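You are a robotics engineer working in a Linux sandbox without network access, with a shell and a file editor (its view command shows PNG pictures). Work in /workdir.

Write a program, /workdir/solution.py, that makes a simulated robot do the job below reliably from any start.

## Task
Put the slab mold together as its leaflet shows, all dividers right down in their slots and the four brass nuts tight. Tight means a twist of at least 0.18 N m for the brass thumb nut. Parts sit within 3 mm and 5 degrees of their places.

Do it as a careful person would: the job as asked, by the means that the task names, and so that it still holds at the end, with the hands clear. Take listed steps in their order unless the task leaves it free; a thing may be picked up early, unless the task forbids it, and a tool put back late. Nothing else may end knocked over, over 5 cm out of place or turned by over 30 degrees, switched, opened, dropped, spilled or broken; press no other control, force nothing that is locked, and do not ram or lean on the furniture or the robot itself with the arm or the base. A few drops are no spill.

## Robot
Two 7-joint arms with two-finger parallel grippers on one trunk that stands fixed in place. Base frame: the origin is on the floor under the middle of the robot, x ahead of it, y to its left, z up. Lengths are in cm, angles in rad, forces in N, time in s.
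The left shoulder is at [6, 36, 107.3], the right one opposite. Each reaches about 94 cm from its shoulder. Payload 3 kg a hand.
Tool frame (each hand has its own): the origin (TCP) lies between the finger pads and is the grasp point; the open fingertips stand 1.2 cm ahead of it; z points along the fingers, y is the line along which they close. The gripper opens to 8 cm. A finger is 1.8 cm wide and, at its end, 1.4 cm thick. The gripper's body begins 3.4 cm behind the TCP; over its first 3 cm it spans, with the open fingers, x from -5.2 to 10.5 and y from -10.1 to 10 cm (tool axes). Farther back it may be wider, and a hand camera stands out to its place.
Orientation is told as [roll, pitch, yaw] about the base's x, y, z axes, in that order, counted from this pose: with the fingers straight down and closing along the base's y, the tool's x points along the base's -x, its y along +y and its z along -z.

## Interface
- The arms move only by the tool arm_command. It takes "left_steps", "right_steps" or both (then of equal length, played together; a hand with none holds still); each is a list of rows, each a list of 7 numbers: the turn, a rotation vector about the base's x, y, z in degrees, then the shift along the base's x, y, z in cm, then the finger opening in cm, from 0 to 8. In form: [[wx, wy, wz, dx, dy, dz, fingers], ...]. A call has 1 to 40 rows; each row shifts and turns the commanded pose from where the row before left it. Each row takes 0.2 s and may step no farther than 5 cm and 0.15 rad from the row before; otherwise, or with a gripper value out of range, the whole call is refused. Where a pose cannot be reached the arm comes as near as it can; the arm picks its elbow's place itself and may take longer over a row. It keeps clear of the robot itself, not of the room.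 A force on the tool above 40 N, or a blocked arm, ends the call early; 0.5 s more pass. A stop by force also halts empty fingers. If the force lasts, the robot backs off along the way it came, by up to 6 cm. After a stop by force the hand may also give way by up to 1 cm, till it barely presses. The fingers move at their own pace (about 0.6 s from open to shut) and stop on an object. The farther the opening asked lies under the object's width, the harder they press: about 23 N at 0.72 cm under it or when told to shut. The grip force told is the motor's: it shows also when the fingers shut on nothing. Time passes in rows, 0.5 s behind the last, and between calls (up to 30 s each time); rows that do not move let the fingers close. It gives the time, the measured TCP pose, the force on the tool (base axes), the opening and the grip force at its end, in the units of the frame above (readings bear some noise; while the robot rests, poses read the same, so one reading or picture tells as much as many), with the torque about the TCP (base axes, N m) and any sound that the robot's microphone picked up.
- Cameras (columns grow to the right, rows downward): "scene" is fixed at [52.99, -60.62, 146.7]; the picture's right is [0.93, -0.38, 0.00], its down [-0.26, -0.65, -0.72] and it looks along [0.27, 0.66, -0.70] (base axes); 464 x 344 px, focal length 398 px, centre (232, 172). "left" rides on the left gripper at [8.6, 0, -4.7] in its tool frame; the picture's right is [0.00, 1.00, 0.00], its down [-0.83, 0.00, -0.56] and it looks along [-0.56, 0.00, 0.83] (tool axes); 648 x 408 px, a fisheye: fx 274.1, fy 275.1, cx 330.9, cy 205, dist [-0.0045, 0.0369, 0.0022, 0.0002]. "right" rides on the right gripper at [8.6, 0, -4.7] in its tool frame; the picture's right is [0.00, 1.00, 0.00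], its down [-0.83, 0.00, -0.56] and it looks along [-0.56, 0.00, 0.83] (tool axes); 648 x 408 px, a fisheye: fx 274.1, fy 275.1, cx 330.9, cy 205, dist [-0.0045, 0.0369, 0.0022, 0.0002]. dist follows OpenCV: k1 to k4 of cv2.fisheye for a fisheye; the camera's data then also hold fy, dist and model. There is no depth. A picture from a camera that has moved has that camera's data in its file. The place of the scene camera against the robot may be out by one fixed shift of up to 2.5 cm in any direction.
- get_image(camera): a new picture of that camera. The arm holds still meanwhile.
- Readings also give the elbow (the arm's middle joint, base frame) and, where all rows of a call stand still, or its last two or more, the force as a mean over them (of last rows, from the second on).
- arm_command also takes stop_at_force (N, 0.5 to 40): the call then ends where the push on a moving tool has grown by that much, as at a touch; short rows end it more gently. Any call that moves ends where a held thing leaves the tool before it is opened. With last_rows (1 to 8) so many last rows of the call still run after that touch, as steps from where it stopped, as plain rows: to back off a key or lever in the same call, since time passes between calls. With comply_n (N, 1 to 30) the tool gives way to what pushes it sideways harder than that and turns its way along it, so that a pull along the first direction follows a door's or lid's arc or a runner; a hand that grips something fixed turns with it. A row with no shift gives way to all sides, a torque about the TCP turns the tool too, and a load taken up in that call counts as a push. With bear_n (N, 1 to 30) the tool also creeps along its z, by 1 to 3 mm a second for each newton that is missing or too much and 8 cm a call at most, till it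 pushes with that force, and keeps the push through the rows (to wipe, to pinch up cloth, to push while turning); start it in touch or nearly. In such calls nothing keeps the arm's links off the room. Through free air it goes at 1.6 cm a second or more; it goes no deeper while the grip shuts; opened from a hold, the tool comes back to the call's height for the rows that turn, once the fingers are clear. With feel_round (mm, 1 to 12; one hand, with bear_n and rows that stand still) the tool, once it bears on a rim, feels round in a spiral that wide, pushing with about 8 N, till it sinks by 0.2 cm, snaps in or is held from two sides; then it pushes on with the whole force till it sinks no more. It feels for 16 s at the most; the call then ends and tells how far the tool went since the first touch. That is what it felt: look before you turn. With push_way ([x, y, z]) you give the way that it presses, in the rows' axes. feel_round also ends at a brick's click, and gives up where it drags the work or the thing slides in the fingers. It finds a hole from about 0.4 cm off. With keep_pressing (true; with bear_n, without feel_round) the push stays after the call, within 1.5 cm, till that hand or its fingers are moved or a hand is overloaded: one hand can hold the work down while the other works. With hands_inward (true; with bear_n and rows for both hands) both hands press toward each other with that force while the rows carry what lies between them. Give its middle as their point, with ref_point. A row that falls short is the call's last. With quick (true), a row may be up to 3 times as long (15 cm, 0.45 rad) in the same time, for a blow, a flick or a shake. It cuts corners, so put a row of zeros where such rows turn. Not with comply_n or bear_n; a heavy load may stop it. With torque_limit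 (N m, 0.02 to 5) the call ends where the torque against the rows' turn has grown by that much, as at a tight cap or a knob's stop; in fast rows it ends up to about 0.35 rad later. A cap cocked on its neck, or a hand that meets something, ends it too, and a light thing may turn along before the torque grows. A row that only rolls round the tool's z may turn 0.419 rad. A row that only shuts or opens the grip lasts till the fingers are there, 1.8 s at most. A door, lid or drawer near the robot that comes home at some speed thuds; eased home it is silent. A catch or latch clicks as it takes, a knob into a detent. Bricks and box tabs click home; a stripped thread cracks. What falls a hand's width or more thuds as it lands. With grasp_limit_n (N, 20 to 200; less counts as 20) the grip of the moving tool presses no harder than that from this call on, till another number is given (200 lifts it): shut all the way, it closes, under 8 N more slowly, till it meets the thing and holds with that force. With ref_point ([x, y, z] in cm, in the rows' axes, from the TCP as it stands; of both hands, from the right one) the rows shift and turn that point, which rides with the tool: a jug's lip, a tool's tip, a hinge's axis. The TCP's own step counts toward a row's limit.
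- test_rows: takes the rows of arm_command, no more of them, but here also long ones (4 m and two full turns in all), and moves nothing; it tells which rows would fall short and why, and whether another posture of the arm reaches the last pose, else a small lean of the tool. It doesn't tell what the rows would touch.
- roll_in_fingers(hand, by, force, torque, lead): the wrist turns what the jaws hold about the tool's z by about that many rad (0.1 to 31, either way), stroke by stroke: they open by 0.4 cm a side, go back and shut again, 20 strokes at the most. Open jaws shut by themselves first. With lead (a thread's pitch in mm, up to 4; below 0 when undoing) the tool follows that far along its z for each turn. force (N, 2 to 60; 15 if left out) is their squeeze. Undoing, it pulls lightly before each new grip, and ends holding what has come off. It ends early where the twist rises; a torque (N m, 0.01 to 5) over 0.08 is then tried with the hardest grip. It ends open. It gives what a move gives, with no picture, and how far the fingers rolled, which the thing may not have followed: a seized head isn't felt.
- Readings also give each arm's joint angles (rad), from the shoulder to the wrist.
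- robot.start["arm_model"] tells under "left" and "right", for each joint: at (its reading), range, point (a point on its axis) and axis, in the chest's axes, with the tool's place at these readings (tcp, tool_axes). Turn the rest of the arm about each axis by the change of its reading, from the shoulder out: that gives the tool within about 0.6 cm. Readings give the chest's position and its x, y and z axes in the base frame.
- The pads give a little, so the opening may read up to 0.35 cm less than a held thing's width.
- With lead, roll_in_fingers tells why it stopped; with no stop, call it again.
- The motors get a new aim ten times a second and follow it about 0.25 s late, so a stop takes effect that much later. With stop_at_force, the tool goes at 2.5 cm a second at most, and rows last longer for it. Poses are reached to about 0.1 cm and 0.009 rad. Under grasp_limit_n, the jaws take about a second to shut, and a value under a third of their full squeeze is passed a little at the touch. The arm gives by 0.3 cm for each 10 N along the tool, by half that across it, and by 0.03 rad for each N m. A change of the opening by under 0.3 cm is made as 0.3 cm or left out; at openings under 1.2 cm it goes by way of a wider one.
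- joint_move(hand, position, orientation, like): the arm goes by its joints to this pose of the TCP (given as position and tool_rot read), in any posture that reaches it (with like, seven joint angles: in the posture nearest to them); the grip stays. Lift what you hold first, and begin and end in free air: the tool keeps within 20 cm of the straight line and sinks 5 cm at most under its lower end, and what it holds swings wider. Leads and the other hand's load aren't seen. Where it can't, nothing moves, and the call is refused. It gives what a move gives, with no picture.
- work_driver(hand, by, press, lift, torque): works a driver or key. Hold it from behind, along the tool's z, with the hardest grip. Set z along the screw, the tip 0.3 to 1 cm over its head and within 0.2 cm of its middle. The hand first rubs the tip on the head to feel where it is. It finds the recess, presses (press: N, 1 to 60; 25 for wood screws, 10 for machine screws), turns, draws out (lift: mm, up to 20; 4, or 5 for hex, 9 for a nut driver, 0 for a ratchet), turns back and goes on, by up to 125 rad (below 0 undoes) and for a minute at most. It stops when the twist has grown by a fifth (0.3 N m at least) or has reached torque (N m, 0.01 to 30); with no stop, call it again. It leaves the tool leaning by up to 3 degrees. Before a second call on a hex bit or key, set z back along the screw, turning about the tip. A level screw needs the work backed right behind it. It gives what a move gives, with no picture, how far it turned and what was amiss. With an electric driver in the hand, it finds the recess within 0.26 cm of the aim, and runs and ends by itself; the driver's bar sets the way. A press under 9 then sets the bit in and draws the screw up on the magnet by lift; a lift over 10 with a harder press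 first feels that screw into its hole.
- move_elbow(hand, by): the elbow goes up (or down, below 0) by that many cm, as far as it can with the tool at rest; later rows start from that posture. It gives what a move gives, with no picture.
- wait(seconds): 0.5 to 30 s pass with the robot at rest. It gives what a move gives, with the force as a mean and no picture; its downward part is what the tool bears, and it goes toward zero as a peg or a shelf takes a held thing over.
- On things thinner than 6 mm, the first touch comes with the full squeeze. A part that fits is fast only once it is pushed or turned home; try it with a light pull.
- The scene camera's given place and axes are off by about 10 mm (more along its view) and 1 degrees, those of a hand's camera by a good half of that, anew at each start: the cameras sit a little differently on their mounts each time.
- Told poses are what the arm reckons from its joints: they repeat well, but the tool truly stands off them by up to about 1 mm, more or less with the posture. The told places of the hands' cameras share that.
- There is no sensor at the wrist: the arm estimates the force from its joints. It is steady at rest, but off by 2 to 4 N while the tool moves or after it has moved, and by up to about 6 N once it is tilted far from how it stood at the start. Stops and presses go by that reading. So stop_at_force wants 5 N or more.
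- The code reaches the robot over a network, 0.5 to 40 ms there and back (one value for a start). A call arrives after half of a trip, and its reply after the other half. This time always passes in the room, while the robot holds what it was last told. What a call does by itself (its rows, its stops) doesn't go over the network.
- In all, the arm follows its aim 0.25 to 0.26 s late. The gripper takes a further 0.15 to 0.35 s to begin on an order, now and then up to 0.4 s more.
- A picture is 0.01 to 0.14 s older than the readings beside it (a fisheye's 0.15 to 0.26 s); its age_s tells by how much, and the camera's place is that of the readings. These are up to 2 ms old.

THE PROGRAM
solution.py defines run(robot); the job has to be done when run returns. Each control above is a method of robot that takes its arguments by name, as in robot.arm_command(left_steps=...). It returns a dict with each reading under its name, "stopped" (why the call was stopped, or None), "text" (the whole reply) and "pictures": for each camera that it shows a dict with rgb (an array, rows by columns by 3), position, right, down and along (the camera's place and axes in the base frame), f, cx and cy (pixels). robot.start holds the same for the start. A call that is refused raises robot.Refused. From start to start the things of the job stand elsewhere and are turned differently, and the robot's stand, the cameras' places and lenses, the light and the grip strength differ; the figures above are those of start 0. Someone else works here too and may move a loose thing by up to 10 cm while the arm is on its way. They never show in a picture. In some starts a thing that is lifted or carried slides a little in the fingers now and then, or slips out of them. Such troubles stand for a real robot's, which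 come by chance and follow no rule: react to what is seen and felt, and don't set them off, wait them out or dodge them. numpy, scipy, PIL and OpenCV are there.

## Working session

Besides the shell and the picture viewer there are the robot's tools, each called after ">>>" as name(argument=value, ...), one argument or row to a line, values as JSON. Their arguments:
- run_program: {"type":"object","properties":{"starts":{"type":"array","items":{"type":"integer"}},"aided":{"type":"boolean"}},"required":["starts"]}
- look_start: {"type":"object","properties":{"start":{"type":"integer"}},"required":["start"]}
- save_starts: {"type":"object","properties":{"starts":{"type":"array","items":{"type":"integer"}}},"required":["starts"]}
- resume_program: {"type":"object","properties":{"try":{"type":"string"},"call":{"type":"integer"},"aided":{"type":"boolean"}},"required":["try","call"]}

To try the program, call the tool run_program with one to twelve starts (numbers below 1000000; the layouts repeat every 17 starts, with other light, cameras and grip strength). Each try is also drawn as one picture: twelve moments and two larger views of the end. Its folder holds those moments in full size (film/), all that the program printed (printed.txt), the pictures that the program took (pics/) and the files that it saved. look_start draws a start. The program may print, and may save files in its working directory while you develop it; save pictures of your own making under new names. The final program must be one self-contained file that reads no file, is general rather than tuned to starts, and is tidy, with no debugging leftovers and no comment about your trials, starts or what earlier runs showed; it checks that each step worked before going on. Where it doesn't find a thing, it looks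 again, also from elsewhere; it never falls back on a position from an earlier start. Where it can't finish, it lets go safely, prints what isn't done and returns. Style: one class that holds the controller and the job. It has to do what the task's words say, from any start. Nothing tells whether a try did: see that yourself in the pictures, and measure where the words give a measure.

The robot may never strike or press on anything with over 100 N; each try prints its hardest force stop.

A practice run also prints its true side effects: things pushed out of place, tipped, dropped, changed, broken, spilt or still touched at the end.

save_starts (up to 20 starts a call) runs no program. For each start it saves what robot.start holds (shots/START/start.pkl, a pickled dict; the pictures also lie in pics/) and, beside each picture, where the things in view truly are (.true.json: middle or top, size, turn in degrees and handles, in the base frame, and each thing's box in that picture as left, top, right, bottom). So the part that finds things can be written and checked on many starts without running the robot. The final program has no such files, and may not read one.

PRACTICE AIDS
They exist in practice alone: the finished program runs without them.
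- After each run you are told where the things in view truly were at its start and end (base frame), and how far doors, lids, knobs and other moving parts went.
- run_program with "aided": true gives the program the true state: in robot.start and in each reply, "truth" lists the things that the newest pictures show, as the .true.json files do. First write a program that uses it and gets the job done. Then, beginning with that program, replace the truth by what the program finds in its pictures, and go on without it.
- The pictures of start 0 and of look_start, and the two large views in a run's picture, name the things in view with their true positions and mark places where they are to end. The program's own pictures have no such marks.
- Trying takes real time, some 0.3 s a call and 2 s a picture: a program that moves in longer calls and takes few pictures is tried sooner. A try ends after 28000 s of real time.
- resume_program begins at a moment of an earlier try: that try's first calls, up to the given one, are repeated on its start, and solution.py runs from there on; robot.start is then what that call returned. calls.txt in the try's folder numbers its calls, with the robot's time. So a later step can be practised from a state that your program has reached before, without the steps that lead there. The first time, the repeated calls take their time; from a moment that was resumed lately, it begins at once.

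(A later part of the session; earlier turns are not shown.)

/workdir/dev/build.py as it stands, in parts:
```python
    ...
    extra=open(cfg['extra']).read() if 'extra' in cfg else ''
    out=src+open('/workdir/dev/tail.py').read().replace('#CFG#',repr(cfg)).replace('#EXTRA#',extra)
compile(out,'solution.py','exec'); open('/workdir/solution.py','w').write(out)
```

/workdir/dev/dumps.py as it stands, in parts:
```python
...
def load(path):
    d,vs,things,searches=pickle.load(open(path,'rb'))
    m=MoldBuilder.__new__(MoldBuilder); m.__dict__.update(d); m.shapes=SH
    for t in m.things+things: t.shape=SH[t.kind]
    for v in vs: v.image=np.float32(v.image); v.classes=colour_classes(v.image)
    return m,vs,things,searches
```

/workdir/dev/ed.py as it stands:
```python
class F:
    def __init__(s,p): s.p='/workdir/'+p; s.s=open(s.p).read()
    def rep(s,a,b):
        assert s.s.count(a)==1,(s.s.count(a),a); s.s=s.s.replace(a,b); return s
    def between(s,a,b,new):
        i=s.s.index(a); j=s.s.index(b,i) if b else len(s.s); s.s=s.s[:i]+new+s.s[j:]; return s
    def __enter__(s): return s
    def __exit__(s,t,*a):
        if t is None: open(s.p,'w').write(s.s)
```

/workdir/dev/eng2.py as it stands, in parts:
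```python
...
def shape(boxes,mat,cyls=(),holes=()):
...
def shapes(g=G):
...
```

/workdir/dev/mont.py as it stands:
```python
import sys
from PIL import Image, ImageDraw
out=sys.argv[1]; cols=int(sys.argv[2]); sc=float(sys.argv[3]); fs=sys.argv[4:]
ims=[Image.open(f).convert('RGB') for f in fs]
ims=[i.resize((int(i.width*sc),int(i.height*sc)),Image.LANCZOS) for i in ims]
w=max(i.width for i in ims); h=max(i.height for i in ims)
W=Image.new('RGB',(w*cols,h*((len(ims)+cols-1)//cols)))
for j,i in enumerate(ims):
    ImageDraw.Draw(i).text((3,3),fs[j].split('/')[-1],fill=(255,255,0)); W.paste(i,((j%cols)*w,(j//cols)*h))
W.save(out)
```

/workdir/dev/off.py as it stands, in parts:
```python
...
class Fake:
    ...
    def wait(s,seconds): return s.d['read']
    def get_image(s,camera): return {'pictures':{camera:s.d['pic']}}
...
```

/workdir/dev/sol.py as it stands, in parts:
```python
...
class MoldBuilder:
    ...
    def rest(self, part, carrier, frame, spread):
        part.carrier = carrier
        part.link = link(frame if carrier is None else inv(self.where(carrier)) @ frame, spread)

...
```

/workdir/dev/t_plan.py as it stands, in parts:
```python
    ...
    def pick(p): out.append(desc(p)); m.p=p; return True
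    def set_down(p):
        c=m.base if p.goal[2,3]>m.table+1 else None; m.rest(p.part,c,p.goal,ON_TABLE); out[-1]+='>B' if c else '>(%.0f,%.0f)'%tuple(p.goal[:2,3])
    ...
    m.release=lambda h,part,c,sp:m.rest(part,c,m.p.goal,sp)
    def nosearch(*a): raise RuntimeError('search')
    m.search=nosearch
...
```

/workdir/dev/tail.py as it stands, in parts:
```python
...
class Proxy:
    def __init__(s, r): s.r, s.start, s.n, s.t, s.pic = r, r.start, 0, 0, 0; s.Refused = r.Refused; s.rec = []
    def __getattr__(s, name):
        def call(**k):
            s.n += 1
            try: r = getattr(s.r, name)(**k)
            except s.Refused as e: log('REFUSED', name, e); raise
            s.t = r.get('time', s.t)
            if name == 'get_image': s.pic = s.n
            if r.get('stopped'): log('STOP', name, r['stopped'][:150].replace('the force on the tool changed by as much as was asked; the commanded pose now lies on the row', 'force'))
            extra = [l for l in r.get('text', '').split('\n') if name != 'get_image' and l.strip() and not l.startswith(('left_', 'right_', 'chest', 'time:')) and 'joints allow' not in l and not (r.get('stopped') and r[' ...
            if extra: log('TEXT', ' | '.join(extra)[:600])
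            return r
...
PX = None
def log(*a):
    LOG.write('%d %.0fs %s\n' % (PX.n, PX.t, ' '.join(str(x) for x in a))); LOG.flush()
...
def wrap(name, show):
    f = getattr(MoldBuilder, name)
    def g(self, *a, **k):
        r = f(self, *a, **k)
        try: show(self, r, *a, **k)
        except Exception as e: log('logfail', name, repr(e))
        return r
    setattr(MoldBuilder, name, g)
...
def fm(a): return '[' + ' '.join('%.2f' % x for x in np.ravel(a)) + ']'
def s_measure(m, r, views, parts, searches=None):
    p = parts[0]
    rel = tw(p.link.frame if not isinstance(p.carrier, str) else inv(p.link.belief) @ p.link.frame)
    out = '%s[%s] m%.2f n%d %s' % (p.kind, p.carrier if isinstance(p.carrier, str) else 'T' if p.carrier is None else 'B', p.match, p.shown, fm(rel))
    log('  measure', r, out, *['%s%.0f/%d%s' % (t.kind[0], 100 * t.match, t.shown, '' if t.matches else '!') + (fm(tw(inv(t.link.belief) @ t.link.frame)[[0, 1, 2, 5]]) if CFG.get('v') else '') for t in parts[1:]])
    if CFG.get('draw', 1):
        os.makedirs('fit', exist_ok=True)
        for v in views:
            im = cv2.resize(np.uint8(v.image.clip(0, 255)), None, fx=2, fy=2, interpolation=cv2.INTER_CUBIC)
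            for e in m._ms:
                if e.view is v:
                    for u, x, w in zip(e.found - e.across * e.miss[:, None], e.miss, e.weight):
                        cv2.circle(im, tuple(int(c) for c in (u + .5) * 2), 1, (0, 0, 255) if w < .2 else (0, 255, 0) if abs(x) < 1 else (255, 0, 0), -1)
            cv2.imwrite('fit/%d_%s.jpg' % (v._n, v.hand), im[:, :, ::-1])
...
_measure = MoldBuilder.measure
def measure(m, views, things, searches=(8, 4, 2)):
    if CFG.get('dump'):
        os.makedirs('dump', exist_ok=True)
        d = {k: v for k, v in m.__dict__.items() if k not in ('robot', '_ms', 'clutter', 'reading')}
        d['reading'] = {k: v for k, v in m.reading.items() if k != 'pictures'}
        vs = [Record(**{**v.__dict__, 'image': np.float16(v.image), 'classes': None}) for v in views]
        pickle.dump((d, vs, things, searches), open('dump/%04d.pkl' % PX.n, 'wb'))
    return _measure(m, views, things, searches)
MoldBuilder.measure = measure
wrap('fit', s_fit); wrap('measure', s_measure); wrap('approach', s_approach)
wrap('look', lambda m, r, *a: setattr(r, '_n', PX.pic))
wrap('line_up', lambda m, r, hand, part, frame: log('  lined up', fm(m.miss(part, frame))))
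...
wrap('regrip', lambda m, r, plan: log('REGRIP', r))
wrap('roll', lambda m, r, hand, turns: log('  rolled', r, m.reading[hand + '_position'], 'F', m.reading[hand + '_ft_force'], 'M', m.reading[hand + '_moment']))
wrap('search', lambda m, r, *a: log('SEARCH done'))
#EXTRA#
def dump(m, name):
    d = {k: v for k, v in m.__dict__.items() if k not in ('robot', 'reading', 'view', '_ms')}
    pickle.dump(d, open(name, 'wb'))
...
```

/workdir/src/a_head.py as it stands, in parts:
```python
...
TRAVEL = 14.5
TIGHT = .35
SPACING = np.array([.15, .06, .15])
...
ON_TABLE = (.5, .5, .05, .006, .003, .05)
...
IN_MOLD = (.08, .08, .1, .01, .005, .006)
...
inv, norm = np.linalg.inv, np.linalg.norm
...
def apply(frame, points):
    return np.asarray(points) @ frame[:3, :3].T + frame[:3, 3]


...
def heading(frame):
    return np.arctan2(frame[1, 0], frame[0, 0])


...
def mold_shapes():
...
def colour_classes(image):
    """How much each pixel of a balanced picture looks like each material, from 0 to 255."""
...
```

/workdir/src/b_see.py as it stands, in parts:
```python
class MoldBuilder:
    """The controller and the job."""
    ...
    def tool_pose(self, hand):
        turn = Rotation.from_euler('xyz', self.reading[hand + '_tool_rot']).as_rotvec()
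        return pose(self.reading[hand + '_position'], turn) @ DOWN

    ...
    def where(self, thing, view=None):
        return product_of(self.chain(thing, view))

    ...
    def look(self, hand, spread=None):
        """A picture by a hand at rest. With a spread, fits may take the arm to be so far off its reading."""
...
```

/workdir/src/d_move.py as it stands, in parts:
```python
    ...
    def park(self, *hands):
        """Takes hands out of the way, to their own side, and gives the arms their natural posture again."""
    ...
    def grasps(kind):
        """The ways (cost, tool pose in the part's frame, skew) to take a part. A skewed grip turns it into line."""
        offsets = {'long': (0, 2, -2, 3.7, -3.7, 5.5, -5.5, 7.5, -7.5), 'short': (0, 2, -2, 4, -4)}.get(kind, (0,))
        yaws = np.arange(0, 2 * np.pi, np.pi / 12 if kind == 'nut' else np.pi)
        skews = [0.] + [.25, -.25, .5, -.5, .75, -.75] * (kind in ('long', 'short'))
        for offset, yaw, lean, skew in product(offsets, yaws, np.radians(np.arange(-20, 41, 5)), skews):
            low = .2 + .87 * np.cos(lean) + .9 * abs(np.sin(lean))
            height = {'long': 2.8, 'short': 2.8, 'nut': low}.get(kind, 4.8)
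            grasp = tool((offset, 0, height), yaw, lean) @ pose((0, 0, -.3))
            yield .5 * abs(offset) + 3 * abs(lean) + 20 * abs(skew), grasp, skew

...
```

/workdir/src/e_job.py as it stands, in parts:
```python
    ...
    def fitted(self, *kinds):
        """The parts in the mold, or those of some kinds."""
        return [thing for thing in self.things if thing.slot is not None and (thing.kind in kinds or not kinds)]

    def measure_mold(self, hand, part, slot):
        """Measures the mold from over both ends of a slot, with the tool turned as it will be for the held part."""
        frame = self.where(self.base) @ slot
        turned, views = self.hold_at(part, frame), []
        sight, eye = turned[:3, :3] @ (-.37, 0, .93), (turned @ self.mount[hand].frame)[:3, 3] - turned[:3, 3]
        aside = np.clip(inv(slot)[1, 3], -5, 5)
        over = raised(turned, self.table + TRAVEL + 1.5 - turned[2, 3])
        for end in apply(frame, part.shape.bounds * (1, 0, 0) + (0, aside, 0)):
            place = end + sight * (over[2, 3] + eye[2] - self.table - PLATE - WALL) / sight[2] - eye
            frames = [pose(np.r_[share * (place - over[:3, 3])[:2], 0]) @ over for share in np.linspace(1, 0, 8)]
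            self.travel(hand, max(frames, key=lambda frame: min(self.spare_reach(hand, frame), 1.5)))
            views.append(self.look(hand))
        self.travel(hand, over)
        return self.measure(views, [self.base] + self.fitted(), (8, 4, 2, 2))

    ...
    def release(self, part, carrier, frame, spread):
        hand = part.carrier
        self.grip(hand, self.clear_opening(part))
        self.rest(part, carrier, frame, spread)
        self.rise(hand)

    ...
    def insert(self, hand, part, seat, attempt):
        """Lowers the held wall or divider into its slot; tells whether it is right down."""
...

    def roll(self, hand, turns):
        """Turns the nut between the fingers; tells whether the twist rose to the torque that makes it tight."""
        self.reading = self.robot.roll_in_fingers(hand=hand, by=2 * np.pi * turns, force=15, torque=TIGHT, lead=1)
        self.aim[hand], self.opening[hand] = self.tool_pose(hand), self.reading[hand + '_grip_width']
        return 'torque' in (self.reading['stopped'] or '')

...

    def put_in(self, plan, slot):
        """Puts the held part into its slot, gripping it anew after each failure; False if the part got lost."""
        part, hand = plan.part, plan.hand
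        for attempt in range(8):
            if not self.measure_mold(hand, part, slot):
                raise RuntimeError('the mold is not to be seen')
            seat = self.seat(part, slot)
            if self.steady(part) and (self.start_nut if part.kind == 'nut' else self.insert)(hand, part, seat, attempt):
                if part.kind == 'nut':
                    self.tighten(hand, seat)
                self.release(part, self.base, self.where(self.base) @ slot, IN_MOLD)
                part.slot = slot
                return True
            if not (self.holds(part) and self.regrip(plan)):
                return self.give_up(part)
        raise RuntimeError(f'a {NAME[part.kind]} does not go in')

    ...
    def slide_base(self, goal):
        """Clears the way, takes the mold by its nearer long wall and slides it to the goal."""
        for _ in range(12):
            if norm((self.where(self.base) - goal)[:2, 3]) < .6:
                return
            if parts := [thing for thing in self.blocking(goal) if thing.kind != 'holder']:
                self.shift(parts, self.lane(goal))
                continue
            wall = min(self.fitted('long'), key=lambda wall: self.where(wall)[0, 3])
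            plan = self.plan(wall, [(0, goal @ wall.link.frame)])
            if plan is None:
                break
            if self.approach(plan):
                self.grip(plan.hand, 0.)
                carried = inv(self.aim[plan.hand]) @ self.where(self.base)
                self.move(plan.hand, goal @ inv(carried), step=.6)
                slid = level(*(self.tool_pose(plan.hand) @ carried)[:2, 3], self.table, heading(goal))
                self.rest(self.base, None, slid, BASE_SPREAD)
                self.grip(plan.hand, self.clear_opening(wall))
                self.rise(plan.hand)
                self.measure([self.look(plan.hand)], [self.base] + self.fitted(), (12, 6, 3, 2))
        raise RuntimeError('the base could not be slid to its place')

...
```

```bash
cd /workdir && sed -n '754,760p' runs/012_start0/calls.txt | cut -c1-200; python - <<'E'
import json,glob
f=sorted(glob.glob('/workdir/shots/0/pics/*.true.json'))[0]; d=json.load(open(f)); print(json.dumps(d)[:900])
E
cat > solution.py <<'E'
import numpy as np, json
def run(robot):
    L=open('log.txt','w')
    def st(tag,r):
        robot.wait(seconds=.5); t=robot.get_image(camera='left')['truth']
        t=t if isinstance(t,list) else sum(t.values(),[])
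        n=[x for x in t if 'nut' in x['name'] and max(x.get('middle',x.get('centre',[0,0,0]))[2:])>78]
        txt=[l for l in r['text'].split('\n') if not l.startswith(('left_','right_','chest','time','stops so')) and 'truth' not in l]
        print(tag,r['left_position'],'yaw %.2f'%r['left_tool_rot'][2],'F',r['left_ft_force'],'Mz',r['left_moment'][2],'w',r['left_grip_width'],r['left_gripper_force'],[{k:v for k,v in x.items() if k not in('box','name','size')} for x in n[:1]],' | '.join(txt)[:260],file=L,flush=True)
        return r
    r=st('start',robot.wait(seconds=.5))
    for k in range(7):
        r=st('roll',robot.roll_in_fingers(hand='left',by=6.283,force=15,torque=.08,lead=1))
        if r['stopped']: break
    r=st('shut',robot.arm_command(left_steps=[[0,0,0,0,0,0,0]]*8))
    for k in range(14):
        r=st('turn',robot.arm_command(left_steps=[[0,0,-1,0,0,0,0]]*5+[[0]*7]*3))
E
```

```text
754 911.8 s arm_command
755 916.5 s arm_command
756 966.8 s roll_in_fingers
757 967.9 s arm_command
758 999.8 s roll_in_fingers
759 1060.6 s roll_in_fingers
760 1087.1 s roll_in_fingers
{"time_s": 0.0, "things": [{"name": "long mold wall", "centre": [83.0, 24.2, 76.0], "size": [24.4, 1.8, 4.0], "yaw": 3.0, "tilt": 0, "foot_top_z": [74.0, 78.0], "box": [277, 228, 304, 317]}, {"name": "short mold wall", "centre": [63.7, -2.0, 76.0], "size": [13.0, 1.2, 4.0], "yaw": 125.0, "tilt": 0, "foot_top_z": [74.0, 78.0], "box": [131, 178, 174, 227]}, {"name": "long divider", "centre": [71.7, -11.4, 77.5], "size": [18.8, 0.3, 5.9], "yaw": -3.0, "tilt": 0, "foot_top_z": [74.6, 80.5], "box": [109, 194, 150, 272]}, {"name": "long mold wall", "centre": [81.7, 28.8, 76.0], "size": [24.4, 1.8, 4.0], "yaw": -2.0, "tilt": 0, "foot_top_z": [74.0, 78.0], "box": [308, 222, 319, 314]}, {"name": "short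 mold wall", "centre": [63.9, 18.7, 76.0], "size": [13.0, 1.2, 4.0], "yaw": -67.0, "tilt": 0, "foot_top_z": [74.0, 78.0], "box": [217, 181, 286, 224]}, {"name": "long divider", "centre": [71.5, -14.
```

>>> resume_program(
  try="012_start0",
  call=756,
  aided=true,
)

```text
start 0: the program ran to its end; ended at 1176 s after 63 calls; force stops 1, the hardest at 40 N; side effects: slab nut1 is still touched; picture: runs/013_start0/film.png
truly, at the start (base frame, cm): long mold wall middle [83.0, 24.2, 76.0], turned 3.0 degrees; short mold wall middle [63.7, -2.0, 76.0], turned 125.0 degrees; long divider middle [71.7, -11.4, 77.5], turned -3.0 degrees; long mold wall middle [81.7, 28.8, 76.0], turned -2.0 degrees; short mold wall middle [63.9, 18.7, 76.0], turned -67.0 degrees; long divider middle [71.5, -14.7, 77.5], turned -3.0 degrees; cross divider middle [71.3, -18.0, 77.5], turned -3.0 degrees; cross divider middle [71.1, -21.3, 77.5], turned -3.0 degrees; cross divider middle [70.9, -24.5, 77.5], turned -3.0 degrees; cross divider middle [70.7, -27.8, 77.5], turned -3.0 degrees; brass thumb nut middle [72.1, 40.1, 74.7], turned 162.0 degrees; brass thumb nut middle [65.7, 29.4, 74.7], turned 2.0 degrees; brass thumb nut middle [77.1, 35.8, 74.7], turned -150.0 degrees; brass thumb nut middle [85.8, 33.9, 74.7], turned 105.0 degrees; divider holder middle [71.2, -19.6, 74.9], turned -93.0 degrees; purple soap wedge middle [65.1, 45.8, 76.2], turned -179.0 degrees
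truly, at the end (base frame, cm): long mold wall middle [73.4, 7.0, 78.2], turned -89.0 degrees; short mold wall middle [66.5, -2.7, 78.2], turned -179.0 degrees; long divider middle [68.4, 6.9, 79.1], turned 91.0 degrees; long mold wall middle [59.5, 6.7, 78.2], turned 91.0 degrees; short mold wall middle [66.2, 16.5, 78.2], turned 1.0 degrees; long divider middle [64.3, 6.8, 79.1], turned 91.0 degrees; cross divider middle [66.2, 12.4, 79.1], turned 1.0 degrees; cross divider middle [66.3, 8.7, 79.1], turned 1.0 degrees; cross divider middle [66.4, 5.0, 79.1], turned 1.0 degrees; cross divider middle [66.4, 1.4, 79.1], turned 1.0 degrees; brass thumb nut middle [59.4, 17.9, 80.9], turned -20.0 degrees; brass thumb nut middle [77.1, 35.8, 74.7], turned -150.0 degrees; brass thumb nut middle [85.8, 33.9, 74.7], turned 105.0 degrees; slab mold base middle [66.5, 6.8, 77.7], turned -89.0 degrees; red soap peony middle [73.9, 47.9, 76.1], turned 50.0 degrees; divider holder middle [71.2, -20.0, 74.9], turned -94.0 degrees
```

```bash
cd /workdir && cut -c1-420 runs/013_start0/log.txt | sed "s/'centre'://; s/'foot_top_z'/ft/"
```

```text
start [59.4, 17.9, 81.89] yaw -1.32 F [-2.6, -1.0, 0.5] Mz 0.0 w 4.0 0.2 [{ [59.4, 17.9, 81.3], 'yaw': 0.0, 'tilt': 0, ft: [80.6, 82.0]}] 
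roll [59.4, 17.9, 81.88] yaw -1.32 F [-0.6, -0.7, 1.0] Mz 0.02 w 3.89 0.0 [{ [59.4, 17.9, 81.2], 'yaw': 0.0, 'tilt': 0, ft: [80.5, 81.9]}] fingers rolled: 6.283 | strokes: 4
roll [59.39, 17.91, 81.89] yaw -1.31 F [-0.5, -1.3, 1.9] Mz -0.14 w 3.89 0.0 [{ [59.4, 17.9, 81.1], 'yaw': 0.0, 'tilt': 0, ft: [80.4, 81.8]}] fingers rolled: 6.283 | strokes: 4
roll [59.41, 17.91, 81.93] yaw -1.30 F [0.2, 0.1, 0.6] Mz -0.02 w 3.89 0.1 [{ [59.4, 17.9, 81.0], 'yaw': 1.0, 'tilt': 0, ft: [80.3, 81.7]}] fingers rolled: 6.283 | strokes: 6
roll [59.41, 17.85, 81.93] yaw -1.29 F [-0.9, -0.5, -0.5] Mz 0.02 w 3.89 0.1 [{ [59.4, 17.9, 80.9], 'yaw': 1.0, 'tilt': 0, ft: [80.2, 81.6]}] fingers rolled: 6.283 | strokes: 4
roll [59.38, 17.85, 81.91] yaw -1.49 F [-0.8, 0.2, 1.3] Mz 0.07 w 3.89 0.0 [{ [59.4, 17.9, 80.9], 'yaw': -10.0, 'tilt': 0, ft: [80.2, 81.6]}] fingers rolled: 0.035 | strokes: 2 | stopped: the twist at the wrist rose to the torque asked for
shut [59.38, 17.85, 81.92] yaw -1.49 F [-1.5, 0.5, 1.9] Mz 0.0 w 2.47 23.4 [{ [59.4, 17.9, 80.9], 'yaw': -10.0, 'tilt': 0, ft: [80.2, 81.6]}] left joints allow a turn about the tool's z of: [3.142, -3.84]
turn [59.38, 17.86, 81.91] yaw -1.57 F [-2.0, 0.6, 0.2] Mz 0.21 w 2.47 23.1 [{ [59.4, 17.9, 80.9], 'yaw': -14.0, 'tilt': 0, ft: [80.2, 81.6]}] left joints allow a turn about the tool's z of: [2.967, -4.014]
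turn [59.37, 17.87, 81.91] yaw -1.65 F [-0.1, -1.4, 0.6] Mz 0.28 w 2.48 22.5 [{ [59.4, 17.9, 80.9], 'yaw': -17.0, 'tilt': 0, ft: [80.2, 81.6]}] left joints allow a turn about the tool's z of: [2.967, -4.014]
turn [59.38, 17.89, 81.91] yaw -1.74 F [-2.7, -0.1, 1.8] Mz 0.07 w 2.5 23.0 [{ [59.4, 17.9, 80.9], 'yaw': -18.0, 'tilt': 0, ft: [80.2, 81.6]}] left joints allow a turn about the tool's z of: [2.793, -4.189]
turn [59.38, 17.89, 81.91] yaw -1.83 F [-2.0, 0.4, 1.3] Mz -0.01 w 2.54 23.2 [{ [59.4, 17.9, 80.9], 'yaw': -18.0, 'tilt': 0, ft: [80.2, 81.6]}] left joints allow a turn about the tool's z of: [2.793, -4.189]
turn [59.38, 17.9, 81.91] yaw -1.92 F [1.0, 0.2, 0.3] Mz 0.01 w 2.54 23.3 [{ [59.4, 17.9, 80.9], 'yaw': -19.0, 'tilt': 0, ft: [80.2, 81.6]}] left joints allow a turn about the tool's z of: [2.618, -4.363]
turn [59.36, 17.87, 81.92] yaw -2.00 F [0.0, -0.1, 1.4] Mz -0.04 w 2.52 22.7 [{ [59.4, 17.9, 80.9], 'yaw': -19.0, 'tilt': 0, ft: [80.2, 81.6]}] left joints allow a turn about the tool's z of: [2.618, -4.363]
turn [59.42, 17.93, 81.91] yaw -2.10 F [-1.3, 0.1, 1.5] Mz -0.12 w 2.48 22.9 [{ [59.4, 17.9, 80.9], 'yaw': -19.0, 'tilt': 0, ft: [80.2, 81.6]}] left joints allow a turn about the tool's z of: [2.443, -4.538]
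turn [59.38, 17.88, 81.9] yaw -2.18 F [-2.2, -0.2, 0.2] Mz 0.1 w 2.48 22.6 [{ [59.4, 17.9, 80.9], 'yaw': -19.0, 'tilt': 0, ft: [80.2, 81.6]}] left joints allow a turn about the tool's z of: [2.443, -4.538]
turn [59.4, 17.92, 81.9] yaw -2.27 F [0.4, 0.7, -0.7] Mz -0.02 w 2.5 23.1 [{ [59.4, 17.9, 80.9], 'yaw': -19.0, 'tilt': 0, ft: [80.2, 81.6]}] left joints allow a turn about the tool's z of: [2.269, -4.712]
turn [59.37, 17.88, 81.9] yaw -2.36 F [0.4, -0.3, 1.5] Mz 0.01 w 2.54 23.1 [{ [59.4, 17.9, 80.9], 'yaw': -19.0, 'tilt': 0, ft: [80.2, 81.6]}] left joints allow a turn about the tool's z of: [2.269, -4.712]
turn [59.4, 17.92, 81.9] yaw -2.44 F [-1.8, 0.7, 1.5] Mz 0.16 w 2.54 22.7 [{ [59.4, 17.9, 80.9], 'yaw': -20.0, 'tilt': 0, ft: [80.2, 81.6]}] left joints allow a turn about the tool's z of: [2.269, -4.887]
turn [59.4, 17.92, 81.9] yaw -2.53 F [-3.0, 0.1, 1.7] Mz 0.06 w 2.52 23.2 [{ [59.4, 17.9, 80.9], 'yaw': -20.0, 'tilt': 0, ft: [80.2, 81.6]}] left joints allow a turn about the tool's z of: [2.094, -4.887]
turn [59.39, 17.91, 81.9] yaw -2.62 F [-0.2, -2.1, 1.1] Mz -0.09 w 2.48 23.7 [{ [59.4, 17.9, 80.9], 'yaw': -20.0, 'tilt': 0, ft: [80.2, 81.6]}] left joints allow a turn about the tool's z of: [2.094, -5.061]
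turn [59.42, 17.92, 81.91] yaw -2.70 F [-1.5, 2.7, 2.1] Mz 0.11 w 2.47 23.4 [{ [59.4, 17.9, 80.9], 'yaw': -20.0, 'tilt': 0, ft: [80.2, 81.6]}] left joints allow a turn about the tool's z of: [1.92, -5.061]
```

```bash
cd /workdir && cat > solution.py <<'E'
import numpy as np, json
def run(robot):
    L=open('log.txt','w')
    def nut():
        t=robot.get_image(camera='left')['truth']
        t=t if isinstance(t,list) else sum(t.values(),[])
        return [(x['yaw'],x['centre'][2]) for x in t if 'nut' in x['name'] and x['centre'][2]>78][:1]
    def P(*a): print(*a,file=L,flush=True)
    r=robot.roll_in_fingers(hand='left',by=6.283*3.9,force=15,torque=.08,lead=1); P(r['stopped'],nut())
    for k in range(22):
        robot.arm_command(left_steps=[[0,0,0,0,0,0,0]]*8)
        r=robot.arm_command(left_steps=[[0,0,-1,0,0,0,0]]*(9 if k<3 else 4)); a=r['left_moment'][2]; w=r['left_grip_width']
        b=robot.wait(seconds=.5)['left_moment'][2]; b2=robot.wait(seconds=2)['left_moment'][2]
        c=robot.arm_command(left_steps=[[0,0,0,0,0,0,3.3]]*7)['left_moment'][2]
        P(k,'yaw %.3f'%r['left_tool_rot'][2],'w',w,'Mz',a,b,b2,'open',c,'diff %.2f'%(a-c),nut())
    for k in range(6):
        r=robot.roll_in_fingers(hand='left',by=1.5,force=60,torque=.3+.1*k,lead=1); P([l for l in r['text'].split('\n') if not l.startswith(('left_','right_','chest','time','stops so')) and 'truth' not in l],r['left_position'],nut())
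E
```

```text
(no output)
```

>>> resume_program(
  try="012_start0",
  call=756,
  aided=true,
)

```text
start 0: the program ran to its end; ended at 1363 s after 146 calls; force stops 0; side effects: none; picture: runs/014_start0/film.png
truly, at the start (base frame, cm): long mold wall middle [83.0, 24.2, 76.0], turned 3.0 degrees; short mold wall middle [63.7, -2.0, 76.0], turned 125.0 degrees; long divider middle [71.7, -11.4, 77.5], turned -3.0 degrees; long mold wall middle [81.7, 28.8, 76.0], turned -2.0 degrees; short mold wall middle [63.9, 18.7, 76.0], turned -67.0 degrees; long divider middle [71.5, -14.7, 77.5], turned -3.0 degrees; cross divider middle [71.3, -18.0, 77.5], turned -3.0 degrees; cross divider middle [71.1, -21.3, 77.5], turned -3.0 degrees; cross divider middle [70.9, -24.5, 77.5], turned -3.0 degrees; cross divider middle [70.7, -27.8, 77.5], turned -3.0 degrees; brass thumb nut middle [72.1, 40.1, 74.7], turned 162.0 degrees; brass thumb nut middle [65.7, 29.4, 74.7], turned 2.0 degrees; brass thumb nut middle [77.1, 35.8, 74.7], turned -150.0 degrees; brass thumb nut middle [85.8, 33.9, 74.7], turned 105.0 degrees; divider holder middle [71.2, -19.6, 74.9], turned -93.0 degrees; purple soap wedge middle [65.1, 45.8, 76.2], turned -179.0 degrees
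truly, at the end (base frame, cm): long mold wall middle [72.9, 7.4, 78.2], turned -87.0 degrees; short mold wall middle [66.3, -2.5, 78.2], turned -177.0 degrees; long divider middle [67.9, 7.2, 79.1], turned 93.0 degrees; long mold wall middle [59.0, 6.8, 78.2], turned 93.0 degrees; short mold wall middle [65.5, 16.7, 78.2], turned 2.0 degrees; long divider middle [63.8, 7.0, 79.1], turned 93.0 degrees; cross divider middle [65.6, 12.6, 79.1], turned 3.0 degrees; cross divider middle [65.8, 9.0, 79.1], turned 3.0 degrees; cross divider middle [66.0, 5.3, 79.1], turned 3.0 degrees; cross divider middle [66.1, 1.6, 79.1], turned 3.0 degrees; brass thumb nut middle [72.1, 40.1, 74.7], turned 162.0 degrees; brass thumb nut middle [58.6, 18.0, 80.9], turned 0.0 degrees; brass thumb nut middle [77.1, 35.8, 74.7], turned -150.0 degrees; brass thumb nut middle [85.8, 33.9, 74.7], turned 105.0 degrees; slab mold base middle [66.0, 7.1, 77.7], turned -87.0 degrees; purple soap wedge middle [65.1, 45.8, 76.2], turned -179.0 degrees
```

```bash
cd /workdir && cut -c1-300 runs/014_start0/log.txt
```

```text
None [(-170.0, 81.1)]
0 yaw 1.841 w 2.47 Mz 0.01 0.01 0.02 open -0.01 diff 0.02 [(-179.0, 81.0)]
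1 yaw 1.684 w 2.47 Mz -0.13 -0.15 -0.16 open -0.12 diff -0.01 [(172.0, 81.0)]
2 yaw 1.529 w 2.47 Mz -0.1 -0.11 -0.1 open -0.11 diff 0.01 [(163.0, 81.0)]
3 yaw 1.513 w 2.47 Mz -0.16 -0.15 -0.16 open -0.14 diff -0.02 [(162.0, 81.0)]
4 yaw 1.513 w 2.47 Mz -0.14 -0.15 -0.14 open -0.17 diff 0.03 [(162.0, 81.0)]
5 yaw 1.506 w 2.47 Mz -0.11 -0.11 -0.14 open -0.14 diff 0.03 [(161.0, 81.0)]
6 yaw 1.498 w 2.47 Mz -0.11 -0.09 -0.07 open -0.1 diff -0.01 [(161.0, 81.0)]
7 yaw 1.498 w 2.47 Mz -0.1 -0.08 -0.09 open -0.1 diff 0.00 [(161.0, 81.0)]
8 yaw 1.498 w 2.47 Mz -0.09 -0.09 -0.11 open -0.1 diff 0.01 [(161.0, 81.0)]
9 yaw 1.489 w 2.47 Mz -0.07 -0.1 -0.1 open -0.08 diff 0.01 [(160.0, 81.0)]
10 yaw 1.491 w 2.47 Mz -0.05 -0.1 -0.08 open -0.08 diff 0.03 [(160.0, 81.0)]
11 yaw 1.489 w 2.47 Mz -0.09 -0.08 -0.09 open -0.01 diff -0.08 [(160.0, 81.0)]
12 yaw 1.489 w 2.48 Mz -0.06 -0.08 -0.09 open -0.05 diff -0.01 [(160.0, 81.0)]
13 yaw 1.482 w 2.48 Mz -0.04 -0.01 -0.05 open -0.09 diff 0.05 [(160.0, 81.0)]
14 yaw 1.475 w 2.48 Mz -0.15 -0.14 -0.14 open -0.11 diff -0.04 [(160.0, 81.0)]
15 yaw 1.464 w 2.48 Mz -0.1 -0.13 -0.14 open -0.15 diff 0.05 [(159.0, 81.0)]
16 yaw 1.466 w 2.47 Mz -0.13 -0.12 -0.13 open -0.1 diff -0.03 [(159.0, 81.0)]
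17 yaw 1.450 w 2.47 Mz -0.04 -0.01 -0.01 open -0.1 diff 0.06 [(158.0, 81.0)]
18 yaw 1.443 w 2.47 Mz -0.07 -0.06 -0.06 open -0.05 diff -0.02 [(158.0, 81.0)]
19 yaw 1.436 w 2.47 Mz -0.04 -0.01 -0.03 open -0.03 diff -0.01 [(158.0, 81.0)]
20 yaw 1.435 w 2.47 Mz -0.02 -0.01 -0.02 open -0.03 diff 0.01 [(158.0, 81.0)]
21 yaw 1.436 w 2.47 Mz -0.04 -0.04 -0.03 open -0.04 diff 0.00 [(158.0, 81.0)]
['fingers rolled: 1.501', 'strokes: 2'] [58.54, 17.94, 82.38] [(70.0, 81.0)]
['fingers rolled: 1.501', 'strokes: 2'] [58.5, 17.94, 82.22] [(-16.0, 81.0)]
['fingers rolled: 1.501', 'strokes: 2'] [58.57, 17.89, 82.25] [(-102.0, 81.0)]
['fingers rolled: 1.501', 'strokes: 2'] [58.55, 17.92, 82.23] [(172.0, 80.9)]
['fingers rolled: 1.501', 'strokes: 2'] [58.61, 17.87, 82.25] [(86.0, 80.9)]
['fingers rolled: 1.501', 'strokes: 2'] [58.52, 17.98, 82.29] [(0.0, 80.9)]
```

```bash
cd /workdir && python - <<'E'
s=open('solution.py').read()
s=s.replace("    r=robot.roll_in_fingers(hand='left',by=6.283*3.9,force=15,torque=.08,lead=1); P(r['stopped'],nut())","    for k in range(4): r=robot.roll_in_fingers(hand='left',by=6.283,force=15,torque=.08,lead=1); P(r['stopped'],nut())")
s=s.replace("range(22)","range(14)").replace("(9 if k<3 else 4)","3")
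open('solution.py','w').write(s)
E
```

```text
(no output)
```

>>> resume_program(
  try="012_start0",
  call=756,
  aided=true,
)

```text
start 0: the program ran to its end; ended at 1341 s after 104 calls; force stops 0; side effects: none; picture: runs/015_start0/film.png
truly, at the start (base frame, cm): long mold wall middle [83.0, 24.2, 76.0], turned 3.0 degrees; short mold wall middle [63.7, -2.0, 76.0], turned 125.0 degrees; long divider middle [71.7, -11.4, 77.5], turned -3.0 degrees; long mold wall middle [81.7, 28.8, 76.0], turned -2.0 degrees; short mold wall middle [63.9, 18.7, 76.0], turned -67.0 degrees; long divider middle [71.5, -14.7, 77.5], turned -3.0 degrees; cross divider middle [71.3, -18.0, 77.5], turned -3.0 degrees; cross divider middle [71.1, -21.3, 77.5], turned -3.0 degrees; cross divider middle [70.9, -24.5, 77.5], turned -3.0 degrees; cross divider middle [70.7, -27.8, 77.5], turned -3.0 degrees; brass thumb nut middle [72.1, 40.1, 74.7], turned 162.0 degrees; brass thumb nut middle [65.7, 29.4, 74.7], turned 2.0 degrees; brass thumb nut middle [77.1, 35.8, 74.7], turned -150.0 degrees; brass thumb nut middle [85.8, 33.9, 74.7], turned 105.0 degrees; divider holder middle [71.2, -19.6, 74.9], turned -93.0 degrees; purple soap wedge middle [65.1, 45.8, 76.2], turned -179.0 degrees
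truly, at the end (base frame, cm): long mold wall middle [73.3, 7.0, 78.2], turned -89.0 degrees; short mold wall middle [66.5, -2.8, 78.2], turned -179.0 degrees; long divider middle [68.3, 6.9, 79.1], turned 91.0 degrees; long mold wall middle [59.4, 6.7, 78.2], turned 91.0 degrees; short mold wall middle [66.0, 16.4, 78.2], turned 1.0 degrees; long divider middle [64.2, 6.8, 79.1], turned 91.0 degrees; cross divider middle [66.1, 12.4, 79.1], turned 1.0 degrees; cross divider middle [66.2, 8.7, 79.1], turned 1.0 degrees; cross divider middle [66.3, 5.0, 79.1], turned 1.0 degrees; cross divider middle [66.4, 1.3, 79.1], turned 1.0 degrees; brass thumb nut middle [72.1, 40.1, 74.7], turned 162.0 degrees; brass thumb nut middle [59.2, 17.9, 80.9], turned -20.0 degrees; brass thumb nut middle [77.1, 35.8, 74.7], turned -150.0 degrees; brass thumb nut middle [85.8, 33.9, 74.7], turned 105.0 degrees; slab mold base middle [66.4, 6.8, 77.7], turned -89.0 degrees; purple soap wedge middle [65.1, 45.8, 76.2], turned -179.0 degrees
```

```bash
cd /workdir && cut -c1-300 runs/015_start0/log.txt
```

```text
None [(-1.0, 81.2)]
None [(-1.0, 81.1)]
None [(-1.0, 81.0)]
None [(-1.0, 80.9)]
0 yaw -1.386 w 2.48 Mz 0.1 0.07 0.09 open 0.03 diff 0.07 [(-4.0, 80.9)]
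1 yaw -1.436 w 2.48 Mz 0.13 -0.01 0.0 open -0.01 diff 0.14 [(-7.0, 80.9)]
2 yaw -1.487 w 2.48 Mz 0.15 0.08 -0.06 open -0.01 diff 0.16 [(-10.0, 80.9)]
3 yaw -1.538 w 2.48 Mz 0.13 0.14 0.07 open 0.02 diff 0.11 [(-12.0, 80.9)]
4 yaw -1.585 w 2.48 Mz 0.28 0.24 0.17 open 0.11 diff 0.17 [(-14.0, 80.9)]
5 yaw -1.635 w 2.48 Mz 0.34 0.22 0.19 open 0.08 diff 0.26 [(-16.0, 80.9)]
6 yaw -1.691 w 2.48 Mz 0.4 0.23 0.25 open 0.06 diff 0.34 [(-18.0, 80.9)]
7 yaw -1.747 w 2.5 Mz 0.24 0.21 0.12 open 0.03 diff 0.21 [(-18.0, 80.9)]
8 yaw -1.794 w 2.54 Mz 0.08 0.09 0.09 open -0.05 diff 0.13 [(-18.0, 80.9)]
9 yaw -1.852 w 2.54 Mz 0.08 0.05 -0.04 open -0.05 diff 0.13 [(-18.0, 80.9)]
10 yaw -1.909 w 2.54 Mz -0.1 -0.12 -0.12 open -0.08 diff -0.02 [(-18.0, 80.9)]
11 yaw -1.957 w 2.54 Mz -0.02 -0.14 -0.14 open -0.13 diff 0.11 [(-18.0, 80.9)]
12 yaw -2.011 w 2.52 Mz -0.02 -0.13 -0.25 open -0.12 diff 0.10 [(-18.0, 80.9)]
13 yaw -2.066 w 2.5 Mz 0.01 -0.1 -0.17 open -0.02 diff 0.03 [(-18.0, 80.9)]
['fingers rolled: 1.501', 'strokes: 3'] [59.26, 17.84, 82.04] [(-19.0, 80.9)]
['fingers rolled: 1.501', 'strokes: 2'] [59.33, 17.79, 82.1] [(-19.0, 80.9)]
['fingers rolled: 1.501', 'strokes: 2'] [59.23, 17.89, 82.16] [(-19.0, 80.9)]
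['fingers rolled: 1.501', 'strokes: 2'] [59.26, 17.91, 82.2] [(-19.0, 80.9)]
['fingers rolled: 1.501', 'strokes: 2'] [59.27, 17.83, 82.3] [(-20.0, 80.9)]
['fingers rolled: 1.501', 'strokes: 2'] [59.31, 17.8, 82.33] [(-20.0, 80.9)]
```

```bash
cd /workdir && df -h . | tail -1 && cat dev/dumps.py && python - <<'E'
import sys; sys.path.insert(0,'dev')
from ed import F
with F('src/a_head.py') as f: f.rep("TIGHT = .35","TIGHT = .25")
with F('src/d_move.py') as f: f.rep("low = .2 + .87","low = .45 + .87")
with F('src/e_job.py') as f:
    f.between("    def roll(self","    def put_in(",'''    def tighten(self, hand):
        """Runs a started nut down its stud, till two strokes in a row have met the torque that makes it tight."""
        stops = 0
        for _ in range(12):
            self.reading = self.robot.roll_in_fingers(hand=hand, by=4 * np.pi, force=23, torque=TIGHT, lead=1)
            self.aim[hand], self.opening[hand] = self.tool_pose(hand), self.reading[hand + '_grip_width']
            stops = stops + 1 if 'torque' in (self.reading['stopped'] or '') else 0
            if stops == 2:
                return
        raise RuntimeError('a nut does not get tight')

''')
    f.rep("""                    self.tighten(hand, seat)
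                self.release(part, self.base, self.where(self.base) @ slot, IN_MOLD)
""","""                    self.tighten(hand)
                self.release(part, self.base, self.where(self.base) @ slot, IN_MOLD)
                self.park(*[hand] * (part.kind == 'nut'))
""")
    f.rep("self.fitted(), (8, 4, 2, 2))","self.fitted(), (12, 6, 3, 2))")
with F('dev/tail.py') as f:
    f.rep("'joints allow' not in l and","'joints allow' not in l and 'stops so far' not in l and not l.startswith('truth') and")
    f.rep("            if name == 'get_image': s.pic = s.n\n","            if name == 'get_image': s.pic = s.n; t = r.get('truth') or []; s.truth = t if isinstance(t, list) else sum(t.values(), [])\n            if name == 'roll_in_fingers': log('  rolled', r[k['hand'] + '_position'])\n")
    f.rep("s.rec = []","s.truth = []")
    f.rep("wrap('roll', lambda m, r, hand, turns: log('  rolled', r, m.reading[hand + '_position'], 'F', m.reading[hand + '_ft_force'], 'M', m.reading[hand + '_moment']))\n","")
    f.rep("    log('  measure', r, out,","    out += terr(m, p)\n    log('  measure', r, out,")
    f.rep("def s_measure(","""TN = {'long': 'long mold', 'short': 'short mold', 'blue': 'long div', 'yellow': 'cross div', 'nut': 'nut', 'base': 'mold base', 'holder': 'holder'}
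def truth_of(m, p):
    c = apply(m.where(p), p.shape.bounds.mean(0)); ts = [t for t in PX.truth if TN[p.kind] in t['name']]
    return c, min(ts, key=lambda t: norm(c - t['centre'])) if ts else None
def terr(m, p):
    c, t = truth_of(m, p)
    if not t: return ''
    return ' E%s y%.1f t%s' % (fm(c - t['centre']), t['yaw'] if p.kind == 'nut' else (np.degrees(heading(m.where(p))) - t['yaw'] + 90) % 180 - 90, t['tilt'])
def s_measure(""")
    f.between("        d = {k: v for k, v in m.__dict__.items() if k not in ('robot', '_ms', 'clutter', 'reading')}","    return _measure(","""        d = {k: v for k, v in m.__dict__.items() if k not in ('robot', '_ms', 'clutter', 'reading', 'shapes')}
        d['reading'] = {k: v for k, v in m.reading.items() if k != 'pictures'}; d['_truth'] = PX.truth
        vs = [Record(**{**v.__dict__, 'image': cv2.imencode('.png', np.uint8((v.image / v._bal).round()))[1], 'classes': None}) for v in views]
        class Pk(pickle.Pickler):
            def persistent_id(s, o): return next((k for k, sh in m.shapes.items() if o is sh), None)
        with open('dump/%04d.pkl' % PX.n, 'wb') as fh: Pk(fh).dump((d, vs, things, searches))
""")
    f.rep("wrap('look', lambda m, r, *a: setattr(r, '_n', PX.pic))","wrap('look', lambda m, r, *a: r.__dict__.update(_n=PX.pic, _bal=m.balance[r.hand]))")
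E
cat > dev/x_nut.py <<'E'
_tighten = MoldBuilder.tighten
def tighten(m, hand):
    _tighten(m, hand)
    def ang():
        m.look(hand); t = [t for t in PX.truth if 'nut' in t['name'] and norm(np.array(t['centre']) - m.aim[hand][:3, 3]) < 3]
        return [(x['yaw'], x['centre'][2]) for x in t]
    log('NUT', ang())
    if len(m.fitted('nut')) == 3:
        for t in (.25, .4, .7, 1.5):
            m.reading = m.robot.roll_in_fingers(hand=hand, by=2, force=60, torque=t, lead=1); log('EXP', t, m.reading['stopped'], ang())
        m.aim[hand], m.opening[hand] = m.tool_pose(hand), m.reading[hand + '_grip_width']
MoldBuilder.tighten = tighten
E
python dev/build.py dump=1 extra=dev/x_nut.py
```

```text
/dev/vda        252G  2.9G   79G   4% /
import sys; sys.path.insert(0,'/workdir/dev')
from off import *
SH=mold_shapes()
def load(path):
    d,vs,things,searches=pickle.load(open(path,'rb'))
    m=MoldBuilder.__new__(MoldBuilder); m.__dict__.update(d); m.shapes=SH
    for t in m.things+things: t.shape=SH[t.kind]
    for v in vs: v.image=np.float32(v.image); v.classes=colour_classes(v.image)
    return m,vs,things,searches
```

```bash
cd /workdir && export OMP_NUM_THREADS=1 && python - <<'E'
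import sys; sys.path.insert(0,'dev')
from ed import F
with F('dev/t_plan.py') as f:
    f.between("    def set_down(p):","    def nosearch","""    def set_down(part,goal):
        c=m.base if goal[2,3]>m.table+1 else None; m.rest(part,c,goal,ON_TABLE); out[-1]+='>B' if c else '>(%.0f,%.0f)'%tuple(goal[:2,3])
    def put_in(p,slot): m.rest(p.part,m.base,p.goal,IN_MOLD); p.part.slot=slot; return True
    m.pick=pick; m.set_down=set_down; m.put_in=put_in
""")
open('dev/dumps.py','w').write('''import sys; sys.path.insert(0,'/workdir/dev')
from off import *
SH=mold_shapes()
class Un(pickle.Unpickler):
    def persistent_load(s,k): return SH[k]
def load(path,classes=False):
    d,vs,things,searches=Un(open(path,'rb')).load()
    m=MoldBuilder.__new__(MoldBuilder); m.__dict__.update(d); m.shapes=SH
    for v in vs:
        v.image=cv2.imdecode(v.image,1)*v._bal
        if classes: v.classes=colour_classes(v.image)
    return m,vs,things,searches
''')
E
(python dev/t_find.py 0 1 3 4 6 8 > /tmp/a.txt 2>&1 & python dev/t_find.py 9 10 12 13 14 16 > /tmp/b.txt 2>&1; wait); cat /tmp/a.txt /tmp/b.txt
```

```text
0 [] l87/100 l87/98 s96/92 s85/100 b85/92 b84/85 y80/99 y86/100 y85/100 y87/99 n76/93 n75/94 n74/91 n62/95 h54/81 [] 2096 38s
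1 [] l94/100 l92/99 s92/98 s94/99 b90/99 b87/67 y86/99 y87/99 y81/100 y82/99 n84/97 n86/97 n77/89 n70/97 h56/89 [] 1488 36s
3 [] l89/99 l76/100 s90/98 s95/95 b83/81 b79/84 y83/94 y85/97 y81/99 y87/98 n78/97 n75/97 n72/96 n59/97 h65/90 [] 2125 37s
4 [] l94/99 l92/98 s92/98 s91/93 ERR[59. 20.][0.17 0.14] b92/86 b79/81 y87/99 y79/98 y84/100 y85/99 n79/96 ERR[93. 37.][0.17 0.15] n78/82 ERR[64. 36.][0.16 0.18] n72/83 n72/81 ERR[83. 38.][0.13 0.18] h62/90 [] 1816 38s
6 [] l93/97 l88/99 s93/94 s87/97 b82/84 b83/76 y81/99 y80/96 y80/99 y84/99 n76/97 n74/94 n67/96 n72/94 h51/83 [] 1638 38s
8 [] l90/99 l92/99 s95/97 s89/95 b88/80 b86/73 y84/100 y81/99 y86/99 y94/99 n81/94 ERR[91. 43.][0.17 0.26] n80/88 n72/93 ERR[67. 39.][0.09 0.24] n71/93 h57/89 [] 1301 38s
9 [] l95/99 l88/98 s99/99 s91/91 b87/81 b81/86 y84/96 y81/98 y86/99 y85/99 n80/95 n83/94 n70/83 n63/81 h58/90 [] 1532 37s
10 [] l95/97 l89/99 s97/99 s94/100 b90/92 b76/85 y81/98 y82/99 y86/100 y82/98 n82/96 n84/86 n67/85 n68/73 h65/91 [] 1432 36s
12 [] l94/99 l93/99 s94/99 s90/96 b89/93 b80/81 y84/100 y84/99 y86/96 y85/99 n83/95 n75/95 n67/82 n70/84 h58/92 ERR[ 71. -20.][ 0.12 -0.2 ] [] 1904 36s
13 [] l94/99 l92/99 s95/99 ERR[63. 17.][-0.1   0.21] s93/99 b82/84 b90/77 y86/100 y82/100 y89/100 y85/99 n89/95 n83/96 ERR[64. 39.][-0.17  0.17] n85/96 n76/96 ERR[92. 38.][-0.05  0.26] h66/92 [] 1821 37s
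14 [] l86/99 l83/99 s92/99 s92/98 b88/87 b81/80 y83/99 y83/98 y78/100 y79/99 n79/95 n78/94 n71/95 n72/95 h65/90 [] 1707 38s
16 [] l89/99 l89/100 s95/100 s88/95 b86/89 b76/87 y76/97 y81/99 y76/99 y77/100 n78/92 n72/93 n65/97 n70/80 h61/88 [] 1783 39s
```

```bash
cd /workdir && export OMP_NUM_THREADS=1 && (python dev/t_plan.py 0 1 3 4 6 8 > /tmp/a.txt 2>&1 & python dev/t_plan.py 9 10 12 13 14 16 > /tmp/b.txt 2>&1; wait); cat /tmp/a.txt /tmp/b.txt; python dev/mont.py v/a.png 6 2.4 $(for s in 0 1 3 4 6 8 9 10 12 13 14 16; do echo v/h$s.png; done) 2>&1 | tail -1
```

```text
0 lL3 sL-2>B sL4_o4_l-15>B DRAGlL1>(66.4,6.8) lL2_l-5 sL3_l-5 sL1 bR1 bR1 yR1 yR2 yR2 yR1 nL1 nL1 nL2 nL2_l-10>(80,32) nL2 DRAGlL3>(79.9,6.8) 8s
1 lL1 sL-0_l-15>B sL2_o-2>B DRAGlL1>(71.5,16.8) lL1 sL3_l-5 sL1 bL1 bL1_l-5 yL3_l-10 yL5_l15 yL7_l-20 yL7_l40 nL1 nL1 nL1 nL4_l-20>(80,44) nL2 FAIL the base could not be slid to its place 13s
3 lL1 sL0>B DRAGlL1>(66.0,6.7) lL2_l15 sL1 sR3_l15 bR1 bR1_l-5 yR1 yR2 yR2 yR1 nL1 nL2 nL2 nL7_l40>(80,32) nL1 DRAGlL2>(80.0,6.7) 4s
4 lL1 sL-1>B sL5>(66,24) DRAGlL1>(66.6,6.9) lL1_l-5 sL1 sL3 bR1 bR1 yR1 yR2 yR2 yR2 nL1 nL1 nL1 nL5_l40>(80,34) nL2 DRAGlL3>(80.1,6.9) 6s
6 lL2_l15 sL-2>B sL4>(66,28) DRAGlL1>(66.5,6.8) lL3_o-4_l-10 sL1 sL1 bR1 bR1 yR1 yR2 yR2 yR2 nL1 nL1 nL3 nL6 DRAGlL3>(80.0,6.8) 6s
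8 lL2 sL-0>B sL7_o-4>(72,32) DRAGlL1>(66.5,6.9) lL2_o-2_l-10 sL1 sL1 bR2_l-5 bR2_l-10 yR1 yR2 yR2 yR2_l-5 nL1 nL2 nL3 nL5_l35>(80,34) nL2 DRAGlL3>(80.0,6.9) 5s
9 lL3 sL0>B DRAGlL1>(66.0,6.7) lL1 sL1 FAIL a short wall is out of reach bR1 bR1 yR1 yR1 yR2 yR1 nL1 nL1 nL1 nL3_l-15>(82,34) nL1 DRAGlL2>(80.0,6.7) 7s
10 lL2_l10 sL-1>B sL4_o-4_l-15>B DRAGlL1>(66.0,6.7) lL17_o-8_l30_s-14 sL3_l5 sR1 bR2 bR1 yR1 yR2 yR2 yR1 nL1 nL1 nL1 nL1 DRAGlL2>(80.0,6.7) 7s
12 lL1 sL-1>B sL4_o-4_l-15>B DRAGlL1>(66.0,6.7) lL2_l5 sL3_l5 sR1 bR1 bR1 yR1 yR2 yR2 yR1 nL1 nL1 nL1 nL6_l40>(80,34) nL1 DRAGlL2>(80.0,6.7) 7s
13 lL3_l10 sL-1>B DRAGlL1>(66.4,7.0) lL3_o4_l5 sL1 sR1 bR2_l-5 bR2_l-5 yR2_l-5 yR2_l-5 yR2_l-5 yR2_l-5 nL1 nL1 nL3 nL5_l40>(80,34) nL1 DRAGlL3>(79.9,7.0) 4s
14 lL18_o-7_l-10_s28 sL-1>B DRAGlL1>(66.4,6.8) lL1 sL1 sR1 bR2_l-10 bR2_l-15 yR2_l-5 yR2_l-5 yR3_l-5 yR3_l-10 nL1 nL1 nL1 nL5_l35>(80,34) nL2 DRAGlL3>(79.9,6.8) 8s
16 lL1 sL-1>B sL5>(78,24) DRAGlL1>(66.1,6.8) lL1 sL1 sL1 bR1 bR1 yR1 yR2 yR2 yR1 nL1 nL1 nL2 nL3 DRAGlL2>(80.1,6.8) 5s
```

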